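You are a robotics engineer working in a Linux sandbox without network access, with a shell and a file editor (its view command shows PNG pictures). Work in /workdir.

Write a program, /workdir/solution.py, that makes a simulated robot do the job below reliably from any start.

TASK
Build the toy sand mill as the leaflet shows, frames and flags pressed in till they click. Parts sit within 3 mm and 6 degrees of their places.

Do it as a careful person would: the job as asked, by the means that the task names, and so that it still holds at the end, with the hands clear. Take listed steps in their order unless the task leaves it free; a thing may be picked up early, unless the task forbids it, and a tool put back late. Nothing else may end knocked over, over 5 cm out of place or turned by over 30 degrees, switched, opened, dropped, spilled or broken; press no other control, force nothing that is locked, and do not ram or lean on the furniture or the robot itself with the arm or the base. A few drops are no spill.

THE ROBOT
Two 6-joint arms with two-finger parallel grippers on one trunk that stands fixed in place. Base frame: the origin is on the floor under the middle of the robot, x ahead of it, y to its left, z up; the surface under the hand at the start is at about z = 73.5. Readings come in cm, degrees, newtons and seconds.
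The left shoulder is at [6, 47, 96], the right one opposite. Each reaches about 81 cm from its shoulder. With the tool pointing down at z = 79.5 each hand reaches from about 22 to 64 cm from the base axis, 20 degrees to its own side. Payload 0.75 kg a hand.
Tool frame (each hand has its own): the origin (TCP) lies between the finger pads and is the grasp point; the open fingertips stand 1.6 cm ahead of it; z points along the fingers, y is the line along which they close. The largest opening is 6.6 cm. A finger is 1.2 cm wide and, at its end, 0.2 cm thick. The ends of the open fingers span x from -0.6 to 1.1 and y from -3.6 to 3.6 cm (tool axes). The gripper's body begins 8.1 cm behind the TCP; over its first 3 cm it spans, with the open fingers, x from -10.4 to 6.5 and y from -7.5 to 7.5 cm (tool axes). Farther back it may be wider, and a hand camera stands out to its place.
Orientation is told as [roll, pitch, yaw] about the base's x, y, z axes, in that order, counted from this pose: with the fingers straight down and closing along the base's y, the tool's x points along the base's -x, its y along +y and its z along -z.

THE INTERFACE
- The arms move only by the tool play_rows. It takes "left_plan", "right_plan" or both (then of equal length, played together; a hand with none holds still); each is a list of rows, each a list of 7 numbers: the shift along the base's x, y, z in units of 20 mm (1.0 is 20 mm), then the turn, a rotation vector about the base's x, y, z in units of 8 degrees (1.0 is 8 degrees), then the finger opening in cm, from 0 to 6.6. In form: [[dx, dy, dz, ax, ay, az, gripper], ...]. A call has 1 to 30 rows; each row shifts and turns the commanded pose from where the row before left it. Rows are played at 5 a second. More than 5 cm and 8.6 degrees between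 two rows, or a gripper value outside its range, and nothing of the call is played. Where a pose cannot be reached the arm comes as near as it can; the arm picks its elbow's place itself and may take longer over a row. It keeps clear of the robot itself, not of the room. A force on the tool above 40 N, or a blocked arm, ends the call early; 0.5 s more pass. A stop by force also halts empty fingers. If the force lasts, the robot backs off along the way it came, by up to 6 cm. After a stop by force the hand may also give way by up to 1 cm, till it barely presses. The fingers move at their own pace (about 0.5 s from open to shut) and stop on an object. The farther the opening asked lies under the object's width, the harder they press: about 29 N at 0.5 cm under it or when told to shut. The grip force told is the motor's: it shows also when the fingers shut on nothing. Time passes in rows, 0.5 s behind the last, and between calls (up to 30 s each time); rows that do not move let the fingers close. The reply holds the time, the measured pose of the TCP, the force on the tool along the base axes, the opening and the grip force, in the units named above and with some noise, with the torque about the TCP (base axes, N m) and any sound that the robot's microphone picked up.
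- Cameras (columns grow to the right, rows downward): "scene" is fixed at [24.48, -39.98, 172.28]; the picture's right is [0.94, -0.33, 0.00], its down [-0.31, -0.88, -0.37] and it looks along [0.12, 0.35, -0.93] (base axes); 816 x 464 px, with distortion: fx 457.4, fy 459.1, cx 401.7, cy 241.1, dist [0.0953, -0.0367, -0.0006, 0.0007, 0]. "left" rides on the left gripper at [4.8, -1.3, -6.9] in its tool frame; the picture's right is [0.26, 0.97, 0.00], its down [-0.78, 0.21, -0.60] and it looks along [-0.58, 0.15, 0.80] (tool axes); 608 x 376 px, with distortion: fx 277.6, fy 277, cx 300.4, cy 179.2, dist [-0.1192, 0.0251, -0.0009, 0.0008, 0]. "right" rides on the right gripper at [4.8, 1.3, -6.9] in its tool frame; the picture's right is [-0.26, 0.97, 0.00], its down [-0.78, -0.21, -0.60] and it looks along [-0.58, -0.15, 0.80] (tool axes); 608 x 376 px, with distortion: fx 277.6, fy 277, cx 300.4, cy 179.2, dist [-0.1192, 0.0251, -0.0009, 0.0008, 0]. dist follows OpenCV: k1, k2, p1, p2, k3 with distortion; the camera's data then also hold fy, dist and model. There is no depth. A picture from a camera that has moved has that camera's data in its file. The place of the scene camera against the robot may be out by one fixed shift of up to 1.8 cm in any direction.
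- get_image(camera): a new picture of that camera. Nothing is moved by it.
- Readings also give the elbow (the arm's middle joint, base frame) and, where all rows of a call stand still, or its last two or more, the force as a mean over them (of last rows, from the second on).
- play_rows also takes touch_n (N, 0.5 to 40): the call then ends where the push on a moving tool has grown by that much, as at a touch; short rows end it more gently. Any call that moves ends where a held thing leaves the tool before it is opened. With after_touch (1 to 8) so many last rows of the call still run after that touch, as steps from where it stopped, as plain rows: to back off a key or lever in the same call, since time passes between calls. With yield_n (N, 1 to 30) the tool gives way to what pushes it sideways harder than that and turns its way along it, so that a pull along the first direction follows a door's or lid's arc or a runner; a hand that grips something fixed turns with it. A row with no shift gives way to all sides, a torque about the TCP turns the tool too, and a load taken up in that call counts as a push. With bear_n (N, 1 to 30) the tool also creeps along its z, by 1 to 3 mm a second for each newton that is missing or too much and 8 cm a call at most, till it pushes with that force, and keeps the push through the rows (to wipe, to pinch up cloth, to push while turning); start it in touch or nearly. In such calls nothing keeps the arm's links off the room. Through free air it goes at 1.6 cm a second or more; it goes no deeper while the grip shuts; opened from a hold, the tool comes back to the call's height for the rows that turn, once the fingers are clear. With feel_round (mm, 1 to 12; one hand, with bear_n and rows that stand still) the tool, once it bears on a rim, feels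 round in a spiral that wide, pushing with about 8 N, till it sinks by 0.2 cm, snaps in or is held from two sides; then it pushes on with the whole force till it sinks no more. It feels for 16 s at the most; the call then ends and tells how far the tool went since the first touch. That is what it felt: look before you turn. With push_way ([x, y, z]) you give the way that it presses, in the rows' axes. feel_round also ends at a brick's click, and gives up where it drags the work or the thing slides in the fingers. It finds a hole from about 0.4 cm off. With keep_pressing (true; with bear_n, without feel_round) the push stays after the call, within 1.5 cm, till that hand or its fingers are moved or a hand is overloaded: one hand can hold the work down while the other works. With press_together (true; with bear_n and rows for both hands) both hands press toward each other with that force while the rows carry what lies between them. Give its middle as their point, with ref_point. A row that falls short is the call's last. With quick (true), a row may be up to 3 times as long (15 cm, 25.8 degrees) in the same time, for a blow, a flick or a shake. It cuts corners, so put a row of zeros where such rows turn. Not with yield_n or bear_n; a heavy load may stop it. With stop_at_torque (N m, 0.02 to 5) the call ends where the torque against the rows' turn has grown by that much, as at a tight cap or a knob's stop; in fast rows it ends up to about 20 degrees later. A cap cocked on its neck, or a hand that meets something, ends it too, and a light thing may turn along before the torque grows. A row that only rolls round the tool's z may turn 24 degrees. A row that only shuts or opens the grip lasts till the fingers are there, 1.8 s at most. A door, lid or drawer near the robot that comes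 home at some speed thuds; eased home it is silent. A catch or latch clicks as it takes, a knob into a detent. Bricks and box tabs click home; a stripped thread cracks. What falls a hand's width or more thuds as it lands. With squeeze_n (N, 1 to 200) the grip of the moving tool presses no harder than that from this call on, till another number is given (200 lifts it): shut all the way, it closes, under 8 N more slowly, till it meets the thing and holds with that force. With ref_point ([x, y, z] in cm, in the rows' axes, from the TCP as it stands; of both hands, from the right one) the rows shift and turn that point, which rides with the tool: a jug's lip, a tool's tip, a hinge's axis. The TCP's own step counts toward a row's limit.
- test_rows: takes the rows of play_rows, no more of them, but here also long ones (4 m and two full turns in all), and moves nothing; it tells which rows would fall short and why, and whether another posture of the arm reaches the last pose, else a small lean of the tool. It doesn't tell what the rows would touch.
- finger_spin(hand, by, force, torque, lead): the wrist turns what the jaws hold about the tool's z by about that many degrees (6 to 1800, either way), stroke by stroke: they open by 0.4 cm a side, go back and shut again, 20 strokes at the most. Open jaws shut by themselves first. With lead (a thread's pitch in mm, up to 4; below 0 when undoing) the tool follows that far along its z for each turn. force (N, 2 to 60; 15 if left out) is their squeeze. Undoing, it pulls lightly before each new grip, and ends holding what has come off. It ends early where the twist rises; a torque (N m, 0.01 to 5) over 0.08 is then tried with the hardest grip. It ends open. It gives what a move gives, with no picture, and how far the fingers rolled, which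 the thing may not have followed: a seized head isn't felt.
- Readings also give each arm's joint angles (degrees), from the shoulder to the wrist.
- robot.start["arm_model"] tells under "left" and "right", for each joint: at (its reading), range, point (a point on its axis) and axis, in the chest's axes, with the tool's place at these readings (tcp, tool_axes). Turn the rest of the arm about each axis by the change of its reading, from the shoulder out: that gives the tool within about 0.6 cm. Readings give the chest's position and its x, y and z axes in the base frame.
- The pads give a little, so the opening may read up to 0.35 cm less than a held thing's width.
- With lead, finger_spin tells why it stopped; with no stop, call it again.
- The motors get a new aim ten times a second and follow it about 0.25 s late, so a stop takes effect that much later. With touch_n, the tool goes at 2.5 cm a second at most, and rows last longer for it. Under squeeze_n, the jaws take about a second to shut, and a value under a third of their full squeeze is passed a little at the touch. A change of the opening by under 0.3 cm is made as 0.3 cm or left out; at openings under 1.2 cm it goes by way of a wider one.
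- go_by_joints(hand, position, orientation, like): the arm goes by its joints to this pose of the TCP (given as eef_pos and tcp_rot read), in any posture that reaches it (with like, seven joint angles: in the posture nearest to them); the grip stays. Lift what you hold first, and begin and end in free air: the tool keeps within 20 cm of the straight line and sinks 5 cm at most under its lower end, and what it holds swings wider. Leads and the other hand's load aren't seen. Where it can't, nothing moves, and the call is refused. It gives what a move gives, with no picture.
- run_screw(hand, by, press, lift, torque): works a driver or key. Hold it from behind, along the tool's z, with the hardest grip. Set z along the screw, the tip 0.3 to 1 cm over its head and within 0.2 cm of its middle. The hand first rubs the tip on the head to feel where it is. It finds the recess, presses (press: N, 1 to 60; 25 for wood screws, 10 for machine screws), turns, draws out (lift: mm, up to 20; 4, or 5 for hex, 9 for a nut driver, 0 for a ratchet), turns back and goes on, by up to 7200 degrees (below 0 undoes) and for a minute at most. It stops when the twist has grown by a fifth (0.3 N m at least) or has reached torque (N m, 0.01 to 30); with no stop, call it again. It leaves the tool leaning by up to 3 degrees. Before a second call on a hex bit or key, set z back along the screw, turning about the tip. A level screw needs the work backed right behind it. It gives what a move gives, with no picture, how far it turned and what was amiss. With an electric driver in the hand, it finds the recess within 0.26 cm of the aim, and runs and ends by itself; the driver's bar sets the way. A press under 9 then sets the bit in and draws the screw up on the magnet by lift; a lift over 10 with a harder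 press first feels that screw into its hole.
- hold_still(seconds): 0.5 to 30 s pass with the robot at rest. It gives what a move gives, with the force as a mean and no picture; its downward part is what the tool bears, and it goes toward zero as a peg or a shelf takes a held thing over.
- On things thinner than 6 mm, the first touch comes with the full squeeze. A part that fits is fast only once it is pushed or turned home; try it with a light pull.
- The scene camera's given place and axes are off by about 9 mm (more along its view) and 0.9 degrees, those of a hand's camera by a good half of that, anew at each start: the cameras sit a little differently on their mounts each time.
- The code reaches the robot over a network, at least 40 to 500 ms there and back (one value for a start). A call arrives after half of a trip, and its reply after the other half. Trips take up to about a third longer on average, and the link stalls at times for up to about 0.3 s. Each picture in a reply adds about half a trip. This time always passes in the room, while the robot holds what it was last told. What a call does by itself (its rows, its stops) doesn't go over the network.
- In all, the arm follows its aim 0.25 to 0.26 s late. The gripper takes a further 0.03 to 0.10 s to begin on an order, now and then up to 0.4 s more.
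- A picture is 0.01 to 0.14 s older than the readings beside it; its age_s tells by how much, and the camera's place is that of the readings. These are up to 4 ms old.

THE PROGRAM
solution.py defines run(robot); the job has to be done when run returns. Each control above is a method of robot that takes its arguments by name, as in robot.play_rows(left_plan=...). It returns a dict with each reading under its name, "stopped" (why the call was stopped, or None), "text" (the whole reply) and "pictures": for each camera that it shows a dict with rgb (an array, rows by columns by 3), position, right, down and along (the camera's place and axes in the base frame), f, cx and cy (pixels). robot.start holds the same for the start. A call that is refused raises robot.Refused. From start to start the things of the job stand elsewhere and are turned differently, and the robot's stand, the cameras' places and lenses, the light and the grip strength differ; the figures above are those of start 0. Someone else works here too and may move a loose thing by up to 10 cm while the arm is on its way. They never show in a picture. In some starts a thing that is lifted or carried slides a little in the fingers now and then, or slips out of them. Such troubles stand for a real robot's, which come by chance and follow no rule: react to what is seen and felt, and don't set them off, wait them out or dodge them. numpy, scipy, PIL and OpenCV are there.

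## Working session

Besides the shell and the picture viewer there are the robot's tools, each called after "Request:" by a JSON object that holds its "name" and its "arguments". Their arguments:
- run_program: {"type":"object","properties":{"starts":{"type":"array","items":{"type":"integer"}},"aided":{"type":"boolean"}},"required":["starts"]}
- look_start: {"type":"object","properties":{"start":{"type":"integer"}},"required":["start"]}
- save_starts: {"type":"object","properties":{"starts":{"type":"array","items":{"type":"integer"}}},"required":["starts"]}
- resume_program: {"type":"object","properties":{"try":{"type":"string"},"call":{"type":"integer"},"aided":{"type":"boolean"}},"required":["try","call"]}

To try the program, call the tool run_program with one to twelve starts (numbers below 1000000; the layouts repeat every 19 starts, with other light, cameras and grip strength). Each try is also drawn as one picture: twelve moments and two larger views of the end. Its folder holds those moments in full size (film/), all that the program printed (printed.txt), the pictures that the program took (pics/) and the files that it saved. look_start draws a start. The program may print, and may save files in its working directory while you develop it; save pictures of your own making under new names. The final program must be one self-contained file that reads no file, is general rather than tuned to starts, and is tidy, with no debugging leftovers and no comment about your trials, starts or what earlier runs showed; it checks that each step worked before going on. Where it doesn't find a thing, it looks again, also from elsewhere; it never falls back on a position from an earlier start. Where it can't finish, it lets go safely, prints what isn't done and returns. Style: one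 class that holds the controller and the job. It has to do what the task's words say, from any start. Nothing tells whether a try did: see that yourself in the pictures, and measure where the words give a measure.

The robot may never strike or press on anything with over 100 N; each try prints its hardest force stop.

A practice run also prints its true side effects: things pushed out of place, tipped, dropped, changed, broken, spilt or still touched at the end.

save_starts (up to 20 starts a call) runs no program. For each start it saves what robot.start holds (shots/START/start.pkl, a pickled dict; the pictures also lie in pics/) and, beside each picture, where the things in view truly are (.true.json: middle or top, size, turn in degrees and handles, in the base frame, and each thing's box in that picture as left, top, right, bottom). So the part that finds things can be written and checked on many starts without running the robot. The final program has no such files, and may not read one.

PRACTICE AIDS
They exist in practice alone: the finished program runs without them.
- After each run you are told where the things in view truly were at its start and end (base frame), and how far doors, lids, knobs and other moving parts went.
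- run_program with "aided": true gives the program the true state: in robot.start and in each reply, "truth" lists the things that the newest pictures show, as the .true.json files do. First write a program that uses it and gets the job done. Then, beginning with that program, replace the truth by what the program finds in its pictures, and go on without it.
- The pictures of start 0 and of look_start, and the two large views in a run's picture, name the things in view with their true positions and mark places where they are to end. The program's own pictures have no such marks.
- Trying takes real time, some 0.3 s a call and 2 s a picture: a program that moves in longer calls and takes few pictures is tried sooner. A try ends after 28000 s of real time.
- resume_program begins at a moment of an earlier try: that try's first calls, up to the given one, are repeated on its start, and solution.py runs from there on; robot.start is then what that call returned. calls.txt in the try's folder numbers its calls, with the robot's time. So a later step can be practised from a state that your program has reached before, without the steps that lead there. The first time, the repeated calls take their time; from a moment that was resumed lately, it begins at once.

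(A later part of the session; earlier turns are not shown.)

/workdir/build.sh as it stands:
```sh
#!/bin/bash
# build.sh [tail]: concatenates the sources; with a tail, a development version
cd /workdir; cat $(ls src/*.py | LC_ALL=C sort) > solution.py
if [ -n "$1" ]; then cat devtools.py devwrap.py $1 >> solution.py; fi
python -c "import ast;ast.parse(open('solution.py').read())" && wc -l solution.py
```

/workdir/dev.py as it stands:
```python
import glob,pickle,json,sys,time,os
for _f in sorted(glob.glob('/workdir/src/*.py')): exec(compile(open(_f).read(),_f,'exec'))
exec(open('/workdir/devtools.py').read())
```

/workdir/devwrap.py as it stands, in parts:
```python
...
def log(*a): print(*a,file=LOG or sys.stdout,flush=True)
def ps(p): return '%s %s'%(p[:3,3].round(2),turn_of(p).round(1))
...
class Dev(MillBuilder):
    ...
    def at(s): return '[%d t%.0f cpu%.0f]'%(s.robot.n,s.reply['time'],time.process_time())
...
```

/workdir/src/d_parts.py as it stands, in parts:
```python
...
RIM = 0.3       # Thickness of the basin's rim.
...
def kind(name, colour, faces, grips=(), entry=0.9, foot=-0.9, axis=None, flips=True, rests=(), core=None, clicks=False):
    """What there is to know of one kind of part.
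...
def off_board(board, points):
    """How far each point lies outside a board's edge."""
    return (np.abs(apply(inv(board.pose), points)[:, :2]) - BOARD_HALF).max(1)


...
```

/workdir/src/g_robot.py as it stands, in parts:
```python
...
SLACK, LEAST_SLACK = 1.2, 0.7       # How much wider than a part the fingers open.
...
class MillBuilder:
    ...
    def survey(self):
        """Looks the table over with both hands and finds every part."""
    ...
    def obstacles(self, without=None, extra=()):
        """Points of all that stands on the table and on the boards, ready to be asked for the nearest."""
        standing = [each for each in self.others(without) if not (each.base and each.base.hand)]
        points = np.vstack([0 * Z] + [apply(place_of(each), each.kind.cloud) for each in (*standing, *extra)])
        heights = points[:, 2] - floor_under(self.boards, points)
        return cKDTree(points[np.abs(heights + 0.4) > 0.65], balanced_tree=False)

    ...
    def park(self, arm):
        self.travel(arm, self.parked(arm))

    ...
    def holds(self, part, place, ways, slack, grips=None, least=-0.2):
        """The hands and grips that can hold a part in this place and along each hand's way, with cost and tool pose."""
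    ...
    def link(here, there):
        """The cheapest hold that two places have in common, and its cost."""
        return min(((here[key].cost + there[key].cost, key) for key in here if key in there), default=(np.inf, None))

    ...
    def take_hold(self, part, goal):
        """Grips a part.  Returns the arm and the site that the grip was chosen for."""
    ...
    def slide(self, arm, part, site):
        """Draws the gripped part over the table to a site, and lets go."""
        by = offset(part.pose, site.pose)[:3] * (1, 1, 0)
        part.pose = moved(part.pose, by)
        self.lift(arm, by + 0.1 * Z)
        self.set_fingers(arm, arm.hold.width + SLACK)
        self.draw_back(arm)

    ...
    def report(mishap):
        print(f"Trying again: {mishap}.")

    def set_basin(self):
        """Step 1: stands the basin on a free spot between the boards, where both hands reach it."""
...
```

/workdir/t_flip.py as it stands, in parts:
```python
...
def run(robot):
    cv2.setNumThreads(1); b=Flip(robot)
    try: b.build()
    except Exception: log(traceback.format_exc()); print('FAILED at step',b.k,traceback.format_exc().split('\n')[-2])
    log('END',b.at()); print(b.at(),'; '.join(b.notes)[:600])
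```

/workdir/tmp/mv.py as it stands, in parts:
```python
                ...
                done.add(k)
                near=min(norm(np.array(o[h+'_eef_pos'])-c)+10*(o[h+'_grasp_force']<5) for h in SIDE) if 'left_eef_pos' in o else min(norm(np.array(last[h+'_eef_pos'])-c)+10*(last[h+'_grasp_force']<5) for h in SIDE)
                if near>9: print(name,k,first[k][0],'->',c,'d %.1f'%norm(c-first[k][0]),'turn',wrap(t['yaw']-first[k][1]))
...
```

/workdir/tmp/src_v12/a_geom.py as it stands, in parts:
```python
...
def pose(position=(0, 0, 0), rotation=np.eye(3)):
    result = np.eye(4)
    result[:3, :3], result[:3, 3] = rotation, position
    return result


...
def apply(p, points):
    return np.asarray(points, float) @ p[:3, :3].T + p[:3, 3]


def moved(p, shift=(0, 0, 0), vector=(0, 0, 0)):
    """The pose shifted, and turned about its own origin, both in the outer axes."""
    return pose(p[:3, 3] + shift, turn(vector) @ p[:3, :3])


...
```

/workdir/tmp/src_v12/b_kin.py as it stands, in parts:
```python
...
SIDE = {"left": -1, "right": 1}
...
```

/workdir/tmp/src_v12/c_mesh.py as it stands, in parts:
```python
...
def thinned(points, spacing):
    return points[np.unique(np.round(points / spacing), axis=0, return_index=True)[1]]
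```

```bash
cd /workdir && cat tmp/fl.sh && sed -n '/^BASIN/,/^STEP 0/p' runs/037_start236/log.txt | grep -E 'plan|MISHAP|placed|picked' | cut -c1-200; W=200 tmp/fl.sh 037_start226 9 10 '.' | head -90
```

```text
#!/bin/bash
# fl.sh RUN fromstep tostep pattern
sed -n "/^STEP $2 /,/^STEP $3 /p" /workdir/runs/$1/log.txt | grep -E "${4:-^ plan|MISHAP|placed|STEP|lower}" | sed 's/; the commanded pose.*//; s/ basin \[.*//; s/  */ /g' | cut -c1-${W:-190}
 plan [29 t41 cpu44] basin [51.43 -0.37 74.3 ] right [51.4 -5.2 75.7] yaw-90 tilt-20 roll0 w 5.2 direct
 picked [41 t89 cpu45] w 5.17 [ 0.04  0.02 -0.16 -0.32 -0.59  0.27]
 placed [56 t115 cpu45] basin [0.34 0.25] [35.81 -3.85 73.8 ] [  0.    0.1 -44.8] TRUE [0.  0.  0.8] y0 t0 basin [51.9, -0.1, 76.8] 90.0
STEP 9 flag [399 t536 cpu77]
 plan [399 t536 cpu79] flag [ 55.19 -35.83 74.61] right [ 53.8 -35.3 75.4] yaw31 tilt-23 roll-15 w 0.6 via [10. -4.2 2.1] [ -0. -0. -135.]
 travel [400 t542 cpu79] r [ 49.3 -34.1 87.6] yaw1 tilt-0 roll0 q [17. 25. 91. 0. 64. 16.] err 0.1 0.1
 fit#148 flag s0.64 n66 [-0. 0.24 -0.25 -0.91 1.85 -2.97] | views [0.64]
 fit#149 flag s0.56 n56 [ 0.04 0.21 -0.41 3.21 3.2 -1.85] | views [0.56]
 route not clear r [ 54.4 -34.1 79.7] yaw28 tilt-23 roll-15
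 route not clear r [ 54.4 -34.1 79.7] yaw28 tilt-23 roll-15
 travel [403 t549 cpu80] r [ 54.4 -34.1 79.7] yaw28 tilt-23 roll-15 q [ 22. 57. 51. -16. 93. -2.] err 0.2 0.2
 fit#150 flag s0.76 n158 [-0.12 -0.15 0.49 6.31 4.24 0.81] | views [0.54 0.97]
 nudge [ 0.04 -0.08 0.04 0.53 -1.43 0.2 ]
 nudge [-0.14 -0.02 -0.11 0.29 -0.88 0.1 ]
 nudge [-0.05 -0.06 -0.1 0.3 -0.66 -0.13]
 nudge [-0.09 -0.05 -0.05 0.1 -0.42 -0.28]
 nudge [-0.02 -0.18 -0.61 0.01 -0.45 -0.44]
 nudge [-0.03 -0.19 -0.61 -0.04 -0.58 -0.51]
MISHAP [413 t559 cpu80] the flag was not caught by the fingers
 travel [416 t566 cpu81] r [ 43.9 -35.1 97.2] yaw13 tilt-0 roll0 q [18. 9. 95. -0. 76. 5.] err 0.2 0.3
 travel [418 t569 cpu81] r [ 50.7 -46.1 97.2] yaw83 tilt-0 roll0 q [ 1. 19. 81. 0. 80. -82.] err 0.1 0.1
 search flag ('m0.62 d0.15', array([ 55.16, -35.68, 74.47]), 86)
 travel [420 t575 cpu83] r [ 52.5 -30.2 87.5] yaw-47 tilt-0 roll0 q [20. 33. 77. 0. 70. 67.] err 0.2 0.6
 fit#151 flag s0.80 n83 [-0.04 0.08 0.07 9.64 7.49 0.24] | views [0.8]
 fit#152 flag s0.80 n84 [-0.04 0.07 0.05 9.44 7.3 0.29] | views [0.8]
 plan [421 t575 cpu86] flag [ 55.34 -35.67 74.55] right [ 54. -35. 75.5] yaw30 tilt-27 roll-15 w 0.6 via [10. -4.2 2.1] [ -0. -0. -135.]
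 travel [422 t581 cpu86] r [ 49.5 -33.9 87.6] yaw-0 tilt-0 roll0 q [17. 26. 90. -0. 65. 17.] err 0.2 0.1
 fit#153 flag s0.54 n51 [ 0.03 0.08 -0.33 3.68 -0.8 -0.18] | views [0.54]
 fit#154 flag s0.55 n54 [ 0.03 0.09 -0.31 5.48 0.22 -0.1 ] | views [0.55]
 route not clear r [ 54.6 -34. 79.6] yaw29 tilt-27 roll-15
 travel [424 t584 cpu87] r [ 54.6 -34. 79.6] yaw29 tilt-27 roll-15 q [ 22. 63. 42. -17. 101. -3.] err 0.3 0.2
 fit#155 flag s0.79 n167 [-0.07 -0.17 0.3 4.39 3.7 0.1 ] | views [0.59 0.96]
 nudge [-0.01 -0.11 -0.15 0.31 -1.54 0.04]
 nudge [-0.11 -0.07 -0.13 0.25 -0.92 0.05]
 nudge [-0.17 -0.16 -0.21 0.06 -0.45 -0.24]
 nudge [-0.09 -0.17 -0.14 0.07 -0.45 -0.24]
 nudge [ 0.11 -0.26 -0.36 0.22 -0.82 -0.24]
 nudge [ 0.1 -0.25 -0.36 0.22 -0.82 -0.34]
 !! [434 t594 cpu87] ['stopped in row 2 (right hand): the force on the tool passed its limit at 40 N (the readings are from after the stop)
MISHAP [435 t595 cpu87] the right arm stopped short: stopped in row 2 (right hand): the force on the tool passed its limit at 40 N (the readings are from after the stop)
 plan [437 t600 cpu103] flag [ 55.17 -35.78 74.52] right [ 53.8 -35.2 75.4] yaw29 tilt-25 roll-15 w 0.6 via [10. -4.2 2.1] [ -0. -0. -135.]
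 travel [438 t617 cpu103] r [ 49.3 -33.9 87.5] yaw-1 tilt-0 roll0 q [17. 26. 90. -0. 65. 18.] err 0.2 0.3
 fit#156 flag s0.58 n54 [ 0.34 0.09 -0.49 -1.08 2.05 -2.03] | views [0.58]
 fit#157 flag s0.61 n57 [ 0.42 0.02 -0.48 5.1 5.35 -0.71] | views [0.61]
 route not clear r [ 54.9 -34.8 79.6] yaw27 tilt-25 roll-15
 travel [440 t621 cpu103] r [ 54.9 -34.8 79.6] yaw27 tilt-25 roll-15 q [ 20. 61. 44. -17. 99. -2.] err 0.2 0.3
 fit#158 flag s0.79 n162 [-0.28 0.2 0.35 8.59 3.18 -2.23] | views [0.53 0.98]
 nudge [-0.05 -0.09 0.09 0.28 -1.08 -0.1 ]
 nudge [-0.1 -0.11 -0.09 0.12 -0.6 0.2 ]
 nudge [-0.03 -0.04 0.06 0.33 -0.64 0.13]
 nudge [-0.12 -0.02 0.05 0.15 -0.38 0.07]
 nudge [-0.09 -0.13 -0.4 0.06 -0.41 -0.08]
 nudge [-0.1 -0.13 -0.4 -0.03 -0.44 -0.24]
 fit#159 flag held s0.78 n39 [-0.03 -0.11 0.04 -0.68 1.73 -2.86] | views [0.78]
 picked [452 t633 cpu104] w 0.48 [ 0. -0.07 0.45 -0.61 3.1 -2.46]
 travel [453 t638 cpu104] r [ 52.7 -27.1 81.4] yaw-62 tilt63 roll2 q [ 43. 55. 71. -60. 84. 130.] err 0.2 0.4
 fit#160 flag held s0.89 n63 [ -0.02 -0.01 0.07 -11.64 -2.35 -6.05] | views [0.89]
 fit#161 flag held s0.85 n81 [-0.02 -0. 0.08 -0.44 -2.6 0.01] | base s0.76 [ 0.12 -0.07 -0.02 0.16 -0.31 -0.44] | views [0.8]
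 fit#162 flag held s0.94 n94 [-0.01 0. 0.04 -5.03 -0.8 -2.96] | base s0.76 [ 0.12 -0.07 -0.02 0.16 -0.31 -0.44] | views [0.84]
 nudge [ 0.28 -0.42 0.05 -3.23 2.66 -5.12]
 nudge [-0.06 -0.16 -0.08 -2.76 2.23 -1.87]
 nudge [-0.09 -0.15 -0.07 -1.82 1.76 -0.93]
 fit#163 flag held s0.97 n73 [ 0.01 0. 0.01 -1.2 -0.49 -0.72] | views [0.97]
 fit#164 flag held s0.96 n95 [ 0.01 0. 0. -0.99 -0.34 -0.58] | base s0.74 [-0.1 -0.06 0. 0.14 0.07 0.11] | views [0.83]
 nudge [-0.1 -0.1 -0.1 -1.69 1.83 -1.46]
 at [0.05 0.06 1.29]
 at [0.11 0.16 1.5 ]
 at [0.21 0.24 1.7 ]
 at [0.22 0.19 1.69]
 at [ 0.03 -0.04 1.82]
 at [0.33 0.26 1.86]
 at [0.15 0.24 1.38]
 at [0.06 0.03 1.04]
 at [0.37 0.27 1.28]
 at [ 0.12 -0.03 0.93]
 lower [469 t654 cpu104] False [-1.41 1.67 -0.91]
 nudge [-0.09 -0.12 -0.19 -0.07 0.08 0.1 ]
 fit#165 flag held s0.94 n68 [ 0.03 0.07 -0.05 -1.77 1.81 1.21] | views [0.94]
 fit#166 flag held s0.97 n91 [ 0.04 0.08 -0.06 -2.06 1.82 1.05] | base s0.73 [-0.04 0.01 -0.02 -0.04 -0.04 -0.04] | views [0.82]
 fit#167 flag held s0.96 n93 [ 0.01 0. -0.03 -0.45 0.18 -0.24] | base s0.73 [-0.04 0.01 -0.02 -0.04 -0.04 -0.04] | views [0.82]
 nudge [-0.2 -0.26 -0.27 -1.62 0.98 -0.62]
 nudge [-0.29 -0.28 -0.61 -1.44 1.11 -0.69]
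 nudge [-0.25 -0.21 -0.65 -0.88 0.66 -0.03]
 fit#168 flag held s0.96 n69 [ 0.01 0. -0.01 0.52 0.19 0.29] | views [0.96]
 fit#169 flag held s0.95 n93 [ 0.01 0. -0.01 0.12 0.08 0.08] | base s0.75 [ 0.01 -0.04 -0.02 0.04 0.03 -0.01] | views [0.83]
 nudge [-0.22 -0.1 -0.64 -2.54 1.6 -0.99]
 at [0.35 0.19 2.01]
 at [0.24 0.13 1.91]
 at [ 0.02 -0.02 1.69]
 at [0.22 0.17 1.84]
 at [0.14 0.06 1.83]
 at [0.14 0.06 1.82]
 at [0.13 0.08 1.15]
```

```bash
cd /workdir && S=400 C=3 python tmp/vf.py 037_start226 149 150 155 | tail -3; sed -n '425,437p' runs/037_start226/calls.txt | cut -c1-160
```

```text
149 flag 0.56 [ 51.99 -36.43  73.81] [-73.8  46.2 -44.7]
150 flag 0.76 [ 51.83 -36.54  74.46] [-73.4  49.3 -42.1]
155 flag 0.79 [ 51.83 -36.6   74.26] [-74.2  47.9 -43.6]
425 584.5 s get_image
426 586.2 s play_rows
427 587.2 s play_rows
428 588.4 s play_rows
429 589.6 s play_rows
430 590.8 s play_rows
431 591.8 s play_rows
432 592.6 s play_rows
433 593.6 s play_rows
434 594.4 s play_rows
435 595.2 s go_by_joints
436 596.4 s play_rows
437 599.5 s play_rows
```

View /workdir/tmp/m.png

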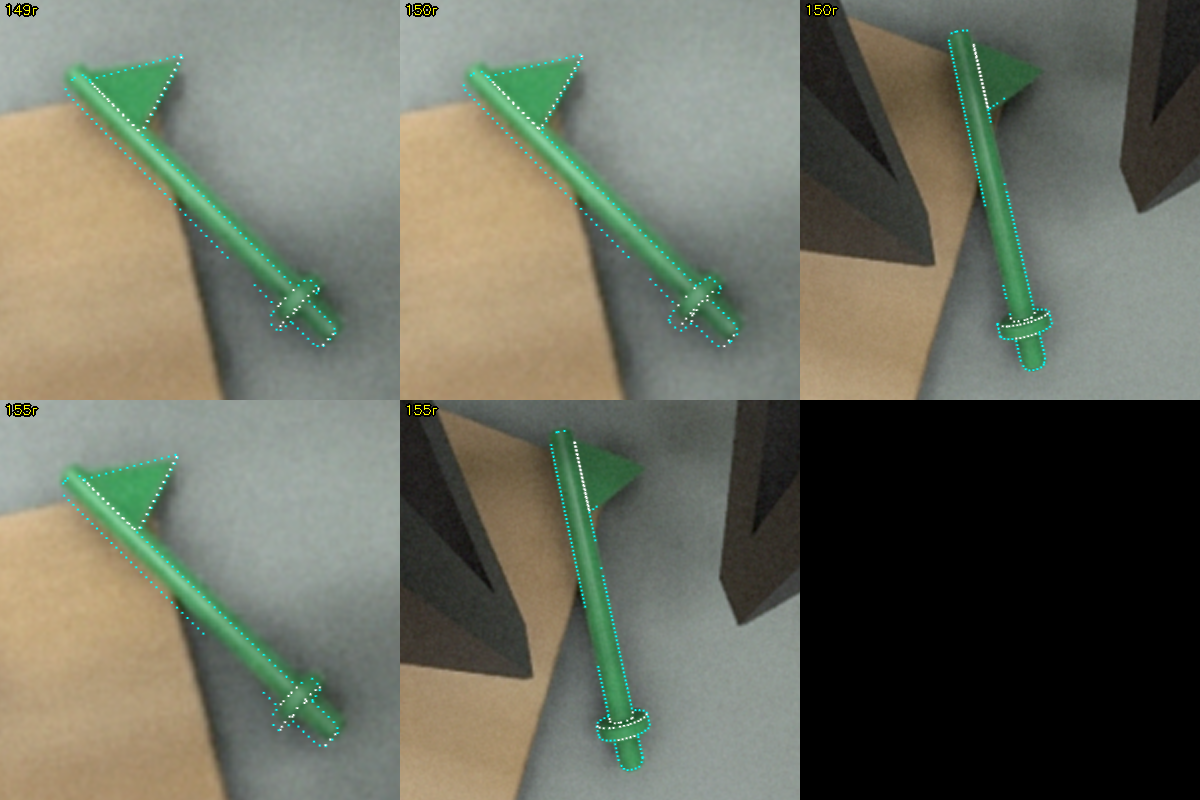

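```bash
cd /workdir && cat > t_far.py <<'EOF'

class Far(Dev):
    target=None
    def plan(s,part,goal):
        if s.target is None: return super().plan(part,goal)
        grips=[g for g in part.kind.grips if g.width==RIM]; ways=dict.fromkeys(SIDE,[2.5*Z])
        here=s.holds(part,part.pose,ways,SLACK,grips); there=s.holds(part,goal.pose,ways,SLACK,grips)
        cost,key=s.link(here,there)
        if key is None: raise RuntimeError('no shove')
        return s.arms[key[0]],here[key].grip,here[key].tool,goal
    def shove(s,x):
        part=s.basin; tree=s.obstacles(part); rim=thinned(part.kind.cloud,1.0)
        def room(p):
            pts=apply(p,rim); return min(tree.query(pts)[0].min(),*(off_board(b,pts).min() for b in s.boards))
        goal=max((moved(part.pose,np.array([x-part.pose[0,3],dy,0])) for dy in np.arange(-4,4.1,1)),key=room)
        s.target=goal; site=s.site(goal); log('SHOVE',ps(goal),room(goal))
        try:
            arm,site=s.take_hold(part,site); s.slide(arm,part,site)
        finally: s.target=None
        part.lost=True
def run(robot):
    cv2.setNumThreads(1); b=Far(robot)
    try:
        b.survey(); x=(59,61,63)[int(abs(robot.start['left_eef_pos'][0])*100)%3]
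        try: b.shove(x)
        except RuntimeError as e: b.report(e)
        b.set_basin()
        for a in b.arms.values(): b.park(a)
    except Exception: log(traceback.format_exc()); print('FAILED at step',b.k,traceback.format_exc().split('\n')[-2])
    log('END',b.at()); print(b.at(),'; '.join(b.notes)[:600])
EOF
./build.sh t_far.py
```

```text
2243 solution.py
```

Request:
{"name": "run_program", "arguments": {"starts": [236,226,227,230], "aided": true}}

```text
start 236: the program ran to its end; ended at 168 s after 89 calls; force stops 0; side effects: none; picture: runs/038_start236/film.png
truly, at the start (base frame, cm): blue mill basin middle [52.0, -0.1, 74.3], turned 91.0 degrees; pink catch cup middle [39.0, 14.7, 75.3], turned 6.0 degrees; large yellow wheel middle [39.6, -22.7, 78.1], turned -90.0 degrees; green mill deck middle [37.9, 39.2, 74.7], turned -95.0 degrees; small purple wheel middle [49.1, -22.7, 77.4], turned -90.0 degrees; white mill deck middle [45.6, 27.5, 75.0], turned -169.0 degrees; red mill funnel middle [40.5, -34.5, 77.2], turned -90.0 degrees; yellow mill sieve middle [54.8, -43.5, 74.8], turned 1.0 degrees; tall red frame middle [57.9, 33.0, 79.6], turned -92.0 degrees; tall red frame middle [57.5, 21.5, 79.6], turned -92.0 degrees; short orange frame middle [57.7, 27.3, 78.5], turned -92.0 degrees; short orange frame middle [57.3, 15.7, 78.5], turned -92.0 degrees; green flag middle [61.9, -18.8, 74.4], turned 75.0 degrees; green flag middle [41.0, -41.7, 73.9], turned -101.0 degrees; wheel board middle [49.0, -27.5, 76.0], turned -90.0 degrees
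truly, at the end (base frame, cm): blue mill basin middle [36.2, -4.2, 74.3], turned -44.0 degrees; pink catch cup middle [39.0, 14.7, 75.3], turned 6.0 degrees; large yellow wheel middle [39.6, -22.7, 78.1], turned -90.0 degrees; green mill deck middle [37.9, 39.2, 74.7], turned -95.0 degrees; small purple wheel middle [49.1, -22.7, 77.4], turned -90.0 degrees; white mill deck middle [45.6, 27.5, 75.0], turned -169.0 degrees; red mill funnel middle [40.5, -34.5, 77.2], turned -90.0 degrees; yellow mill sieve middle [54.8, -43.5, 74.8], turned 1.0 degrees; tall red frame middle [57.9, 33.0, 79.6], turned -92.0 degrees; tall red frame middle [57.5, 21.5, 79.6], turned -92.0 degrees; short orange frame middle [57.7, 27.3, 78.5], turned -92.0 degrees; short orange frame middle [57.3, 15.7, 78.5], turned -92.0 degrees; green flag middle [61.9, -18.8, 74.4], turned 75.0 degrees; green flag middle [41.0, -41.7, 73.9], turned -101.0 degrees; wheel board middle [49.0, -27.5, 76.0], turned -90.0 degrees; frame board middle [48.6, 24.7, 74.5], turned -92.0 degrees
[89 t168 cpu77]

start 226: the program ran to its end; ended at 164 s after 91 calls; force stops 0; side effects: none; picture: runs/038_start226/film.png
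truly, at the start (base frame, cm): blue mill basin middle [53.3, 4.5, 74.3], turned 23.0 degrees; pink catch cup middle [34.0, 28.2, 75.3], turned 170.0 degrees; large yellow wheel middle [34.6, -17.7, 78.1], turned -90.0 degrees; green mill deck middle [33.3, 39.0, 75.0], turned -131.0 degrees; small purple wheel middle [44.1, -17.7, 77.4], turned -90.0 degrees; white mill deck middle [43.0, 33.0, 75.0], turned -90.0 degrees; red mill funnel middle [35.4, -33.2, 76.9], turned -139.0 degrees; yellow mill sieve middle [45.0, -29.5, 75.7], turned -90.0 degrees; tall red frame middle [53.0, 37.2, 79.6], turned -90.0 degrees; tall red frame middle [53.0, 25.6, 79.6], turned -90.0 degrees; short orange frame middle [53.0, 31.4, 78.5], turned -90.0 degrees; short orange frame middle [53.0, 19.8, 78.5], turned -90.0 degrees; green flag middle [61.8, -22.4, 73.9], turned -145.0 degrees; green flag middle [55.2, -35.2, 74.3], turned -55.0 degrees; frame board middle [44.0, 28.5, 74.5], turned -90.0 degrees; wheel board middle [44.0, -22.5, 76.0], turned -90.0 degrees
truly, at the end (base frame, cm): blue mill basin middle [34.7, 1.2, 74.3], turned -45.0 degrees; pink catch cup middle [34.0, 28.2, 75.3], turned 170.0 degrees; large yellow wheel middle [34.6, -17.7, 78.1], turned -90.0 degrees; green mill deck middle [33.3, 39.0, 75.0], turned -131.0 degrees; small purple wheel middle [44.1, -17.7, 77.4], turned -90.0 degrees; white mill deck middle [43.0, 33.0, 75.0], turned -90.0 degrees; red mill funnel middle [35.4, -33.2, 76.9], turned -139.0 degrees; yellow mill sieve middle [45.0, -29.5, 75.7], turned -90.0 degrees; tall red frame middle [53.0, 37.2, 79.6], turned -90.0 degrees; tall red frame middle [53.0, 25.6, 79.6], turned -90.0 degrees; short orange frame middle [53.0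, 31.4, 78.5], turned -90.0 degrees; short orange frame middle [53.0, 19.8, 78.5], turned -90.0 degrees; green flag middle [61.8, -22.4, 73.9], turned -145.0 degrees; green flag middle [55.2, -35.2, 74.3], turned -55.0 degrees; frame board middle [44.0, 28.5, 74.5], turned -90.0 degrees; wheel board middle [44.0, -22.5, 76.0], turned -90.0 degrees
[91 t164 cpu80]

start 227: the program ran to its end; ended at 184 s after 94 calls; force stops 0; side effects: none; picture: runs/038_start227/film.png
truly, at the start (base frame, cm): blue mill basin middle [49.3, 0.4, 74.3], turned -100.0 degrees; pink catch cup middle [34.6, 15.6, 75.3], turned 154.0 degrees; large yellow wheel middle [30.1, -22.6, 78.1], turned -89.0 degrees; green mill deck middle [27.4, 29.4, 75.0], turned -89.0 degrees; small purple wheel middle [39.6, -22.5, 77.4], turned -89.0 degrees; white mill deck middle [35.2, 39.7, 74.7], turned -86.0 degrees; red mill funnel middle [32.5, -43.7, 76.0], turned 177.0 degrees; yellow mill sieve middle [45.8, -40.6, 75.4], turned -48.0 degrees; tall red frame middle [46.3, 34.0, 79.6], turned -89.0 degrees; tall red frame middle [46.5, 22.4, 79.6], turned -89.0 degrees; short orange frame middle [46.4, 28.2, 78.5], turned -89.0 degrees; short orange frame middle [46.6, 16.6, 78.5], turned -89.0 degrees; green flag middle [56.5, -36.6, 73.9], turned -166.0 degrees; green flag middle [45.8, -32.4, 74.8], turned 172.0 degrees; frame board middle [37.5, 25.1, 74.5], turned -89.0 degrees; wheel board middle [39.6, -27.3, 76.0], turned -89.0 degrees
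truly, at the end (base frame, cm): blue mill basin middle [34.8, -4.1, 74.3], turned -45.0 degrees; pink catch cup middle [34.6, 15.6, 75.3], turned 154.0 degrees; large yellow wheel middle [30.1, -22.6, 78.1], turned -89.0 degrees; green mill deck middle [27.4, 29.4, 75.0], turned -89.0 degrees; small purple wheel middle [39.6, -22.5, 77.4], turned -89.0 degrees; white mill deck middle [35.2, 39.7, 74.7], turned -86.0 degrees; red mill funnel middle [32.5, -43.7, 76.0], turned 177.0 degrees; yellow mill sieve middle [45.8, -40.6, 75.4], turned -48.0 degrees; tall red frame middle [46.3, 34.0, 79.6], turned -89.0 degrees; short orange frame middle [46.4, 28.2, 78.5], turned -89.0 degrees; short orange frame middle [46.6, 16.6, 78.5], turned -89.0 degrees; green flag middle [56.5, -36.6, 73.9], turned -166.0 degrees; green flag middle [45.8, -32.4, 74.8], turned 172.0 degrees; wheel board middle [39.6, -27.3, 76.0], turned -89.0 degrees; frame board middle [37.5, 25.1, 74.5], turned -89.0 degrees
[94 t184 cpu76] 0:the basin is no longer where it was

start 230: the program ran to its end; ended at 148 s after 76 calls; force stops 0; side effects: none; picture: runs/038_start230/film.png
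truly, at the start (base frame, cm): blue mill basin middle [44.5, -6.4, 74.3], turned 162.0 degrees; pink catch cup middle [33.0, 9.0, 75.3], turned 155.0 degrees; large yellow wheel middle [33.0, -30.3, 78.1], turned -84.0 degrees; green mill deck middle [31.7, 23.7, 75.0], turned -93.0 degrees; small purple wheel middle [42.5, -29.4, 77.4], turned -84.0 degrees; white mill deck middle [40.7, 23.2, 75.0], turned -93.0 degrees; red mill funnel middle [53.6, -46.7, 76.0], turned -107.0 degrees; yellow mill sieve middle [41.0, -47.9, 75.3], turned -84.0 degrees; tall red frame middle [50.9, 26.8, 79.6], turned -93.0 degrees; tall red frame middle [50.2, 15.2, 79.6], turned -93.0 degrees; short orange frame middle [50.5, 21.0, 78.5], turned -93.0 degrees; short orange frame middle [49.9, 9.4, 78.5], turned -93.0 degrees; green flag middle [55.8, -22.4, 74.3], turned 36.0 degrees; green flag middle [49.8, -35.4, 74.8], turned -172.0 degrees; frame board middle [41.4, 18.7, 74.5], turned -93.0 degrees; wheel board middle [42.9, -34.2, 76.0], turned -84.0 degrees
truly, at the end (base frame, cm): blue mill basin middle [35.5, -5.1, 74.3], turned -44.0 degrees; pink catch cup middle [33.0, 9.0, 75.3], turned 155.0 degrees; large yellow wheel middle [33.0, -30.3, 78.1], turned -84.0 degrees; green mill deck middle [31.7, 23.7, 75.0], turned -93.0 degrees; small purple wheel middle [42.5, -29.4, 77.4], turned -84.0 degrees; white mill deck middle [40.7, 23.2, 75.0], turned -93.0 degrees; red mill funnel middle [53.6, -46.7, 76.0], turned -107.0 degrees; yellow mill sieve middle [41.0, -47.9, 75.3], turned -84.0 degrees; tall red frame middle [50.9, 26.8, 79.6], turned -93.0 degrees; tall red frame middle [50.2, 15.2, 79.6], turned -93.0 degrees; short orange frame middle [50.5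, 21.0, 78.5], turned -93.0 degrees; short orange frame middle [49.9, 9.4, 78.5], turned -93.0 degrees; green flag middle [55.7, -22.5, 74.3], turned 35.0 degrees; green flag middle [49.8, -35.4, 74.8], turned -172.0 degrees; wheel board middle [42.9, -34.2, 76.0], turned -84.0 degrees; frame board middle [41.4, 18.7, 74.5], turned -93.0 degrees
[76 t148 cpu74]
```

```bash
cd /workdir && for s in 236 226 227 230; do echo == $s; grep -E 'SHOVE|plan|MISHAP|placed|picked|!!' runs/038_start$s/log.txt | sed 's/  */ /g' | cut -c1-170; done
```

```text
== 236
SHOVE [59. -2.35 73.5 ] [ 0. 0. 90.] 5.452198663642058
 plan [47 t101 cpu74] basin [58.7 -2.39 74.47] right [ 55.3 -10.8 76.1] yaw1 tilt15 roll-0 w 0.3 via [47.26 -3.2 73.58] [ 0.1 0.3 90.9]
 plan [62 t128 cpu76] basin [47.26 -3.2 74.51] right [47.3 -7.1 76. ] yaw91 tilt0 roll-0 w 5.2 direct
 picked [75 t144 cpu77] w 5.17 [ 0.01 -0.03 -0.38 0.33 -0.61 0.34]
 placed [87 t164 cpu77] basin [0.28 0.12] [35.75 -3.99 73.76] [ 0.1 -0. -45. ] TRUE [0. 0. 0.8] y0 t0 basin [48.0, -3.1, 76.8] 91.0
== 226
SHOVE [63. 3.21 73.5 ] [ 0. 0. 22.7] 6.355061685607058
 plan [47 t94 cpu77] basin [62.82 2.96 74.28] left [53.6 3.3 75.8] yaw-67 tilt30 roll1 w 0.3 via [48.91 1.98 73.49] [ 0.1 -0.5 22.9]
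 plan [61 t119 cpu78] basin [48.91 1.98 74.33] right [45.1 0.4 75.9] yaw22 tilt10 roll0 w 5.2 direct
 picked [75 t140 cpu79] w 5.16 [-0.17 0. -0.05 0.32 -0.1 -0.23]
 placed [89 t159 cpu80] basin [0.07 0.22] [34.94 0.98 73.48] [ 0.2 -0. -45. ] TRUE [-0. 0. 0.8] y0 t0 basin [48.7, 2.6, 76.5] 23.0
== 227
SHOVE [63. -0.78 73.5 ] [ -0. -0. -100.4] 6.738597109168595
 plan [45 t100 cpu70] basin [62.44 -0.11 74.38] left [59.5 8.6 75.8] yaw-6 tilt31 roll-1 w 0.3 via [48.72 -2.06 73.54] [ -0.1 -0.9 -96.3]
 plan [60 t129 cpu71] basin [48.72 -2.05 74.29] right [48.2 -6.1 75.9] yaw83 tilt10 roll-0 w 5.2 direct
MISHAP [65 t138 cpu73] the basin is no longer where it was
 plan [69 t143 cpu75] basin [54.37 -5.24 74.4 ] right [53.8 -9.9 75.9] yaw-97 tilt-10 roll1 w 5.2 direct
 picked [82 t164 cpu76] w 5.19 [-0.13 -0.01 -0.05 0.25 -0.36 -0.06]
 placed [92 t180 cpu76] basin [0.17 0.25] [34.92 -4. 73.65] [ 0.2 -0.1 -45. ] TRUE [0. 0. 0.8] y0 t0 basin [54.0, -5.0, 76.6] -96.0
== 230
SHOVE [59. -8.93 73.5 ] [ 0. 0. 161.7] 6.281121086032517
 plan [50 t104 cpu72] basin [58.52 -8.81 74.51] right [53.7 -7.3 75.7] yaw162 tilt-30 roll1 w 5.2 direct
 picked [64 t123 cpu73] w 5.17 [ 0.01 0.03 -0.05 -0.13 0.18 0.53]
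 placed [74 t144 cpu73] basin [0.18 0.23] [34.99 -5.51 73.68] [ 0. -0.2 -44.9] TRUE [0. 0. 0.8] y0 t0 basin [59.0, -8.1, 76.5] 162.0
```

```bash
cd /workdir && ./build.sh && awk 'length>120' solution.py | wc -l && cp solution.py tmp/final_v13.py && rm -rf tmp/src_v13 && cp -r src tmp/src_v13 && python tmp/names.py 2>&1 | tail -15; grep -n -E 'open\(|pickle|truth|print\(' solution.py; cat tmp/bp.py; nproc
```

```text
2066 solution.py
0
unused local side survey_poses
unused local point find
unused local tree route
unused local its_balls route
unused local width route
unused local points route
unused local top route
unused local tree stopovers
unused local yaws stopovers
unused local spot stopovers
unused local shift spot
unused local nearest set_basin
unused globals {'run'}
MillBuilder unused methods {'__init__'}
attrs {'arms', 'boards', 'reply', 'bad_poses', 'snaps', 'basin', 'pops', 'things', 'robot', 'mishaps'}
2012:        print(f"Trying again: {mishap}.")
2055:            print(f"Stopped: {why}.  Not in place: {', '.join(left)}.")
2057:            print("Not done: a frame or a flag has popped loose again.")
import sys; sys.path.insert(0,'tmp')
from vf import *
cv2.setNumThreads(1)
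def go(b,goal):
    o=''; b.bad_poses=[]
    for k in range(4):
        try: arm,g,tool,site=b.plan(b.basin,goal)
        except RuntimeError: return o+'X'
        o+='%s%d'%('G' if site is goal else 'r' if g.width==RIM else 's',inverse(arm.hand,tool)[2])
        if site is goal: return o
        b.basin.pose=site.pose
    return o
def state(n):
    b=Run(n).state('basin'); G=[]; b.bring=lambda p,g:G.append(g); b.set_basin(); return b,G[0]
if sys.argv[1]=='grid':
    b,goal=state('032_start217')
    for x,y in ((28,-4),(31,0),(56,-4),(59.2,-1),(62,0),(62,-6),(65,0),(65,-7)):
        o=[]
        for yaw in range(0,180,18):
            b.basin.pose=pose((x,y,TABLE),turn(yaw*Z)); o.append(go(b,goal))
        print(x,y,*o,flush=True)
else:
    seen=set()
    for d in sorted(glob.glob('runs/0*/state_basin.pkl'))[::-1]:
        n=d.split('/')[1]; L=int(n.split('start')[1])%19
        if L in seen or int(n[:3])<25: continue
        seen.add(L); b,goal=state(n); print(L,b.basin.pose[:2,3].round(),go(b,goal),end='; ')
2
```

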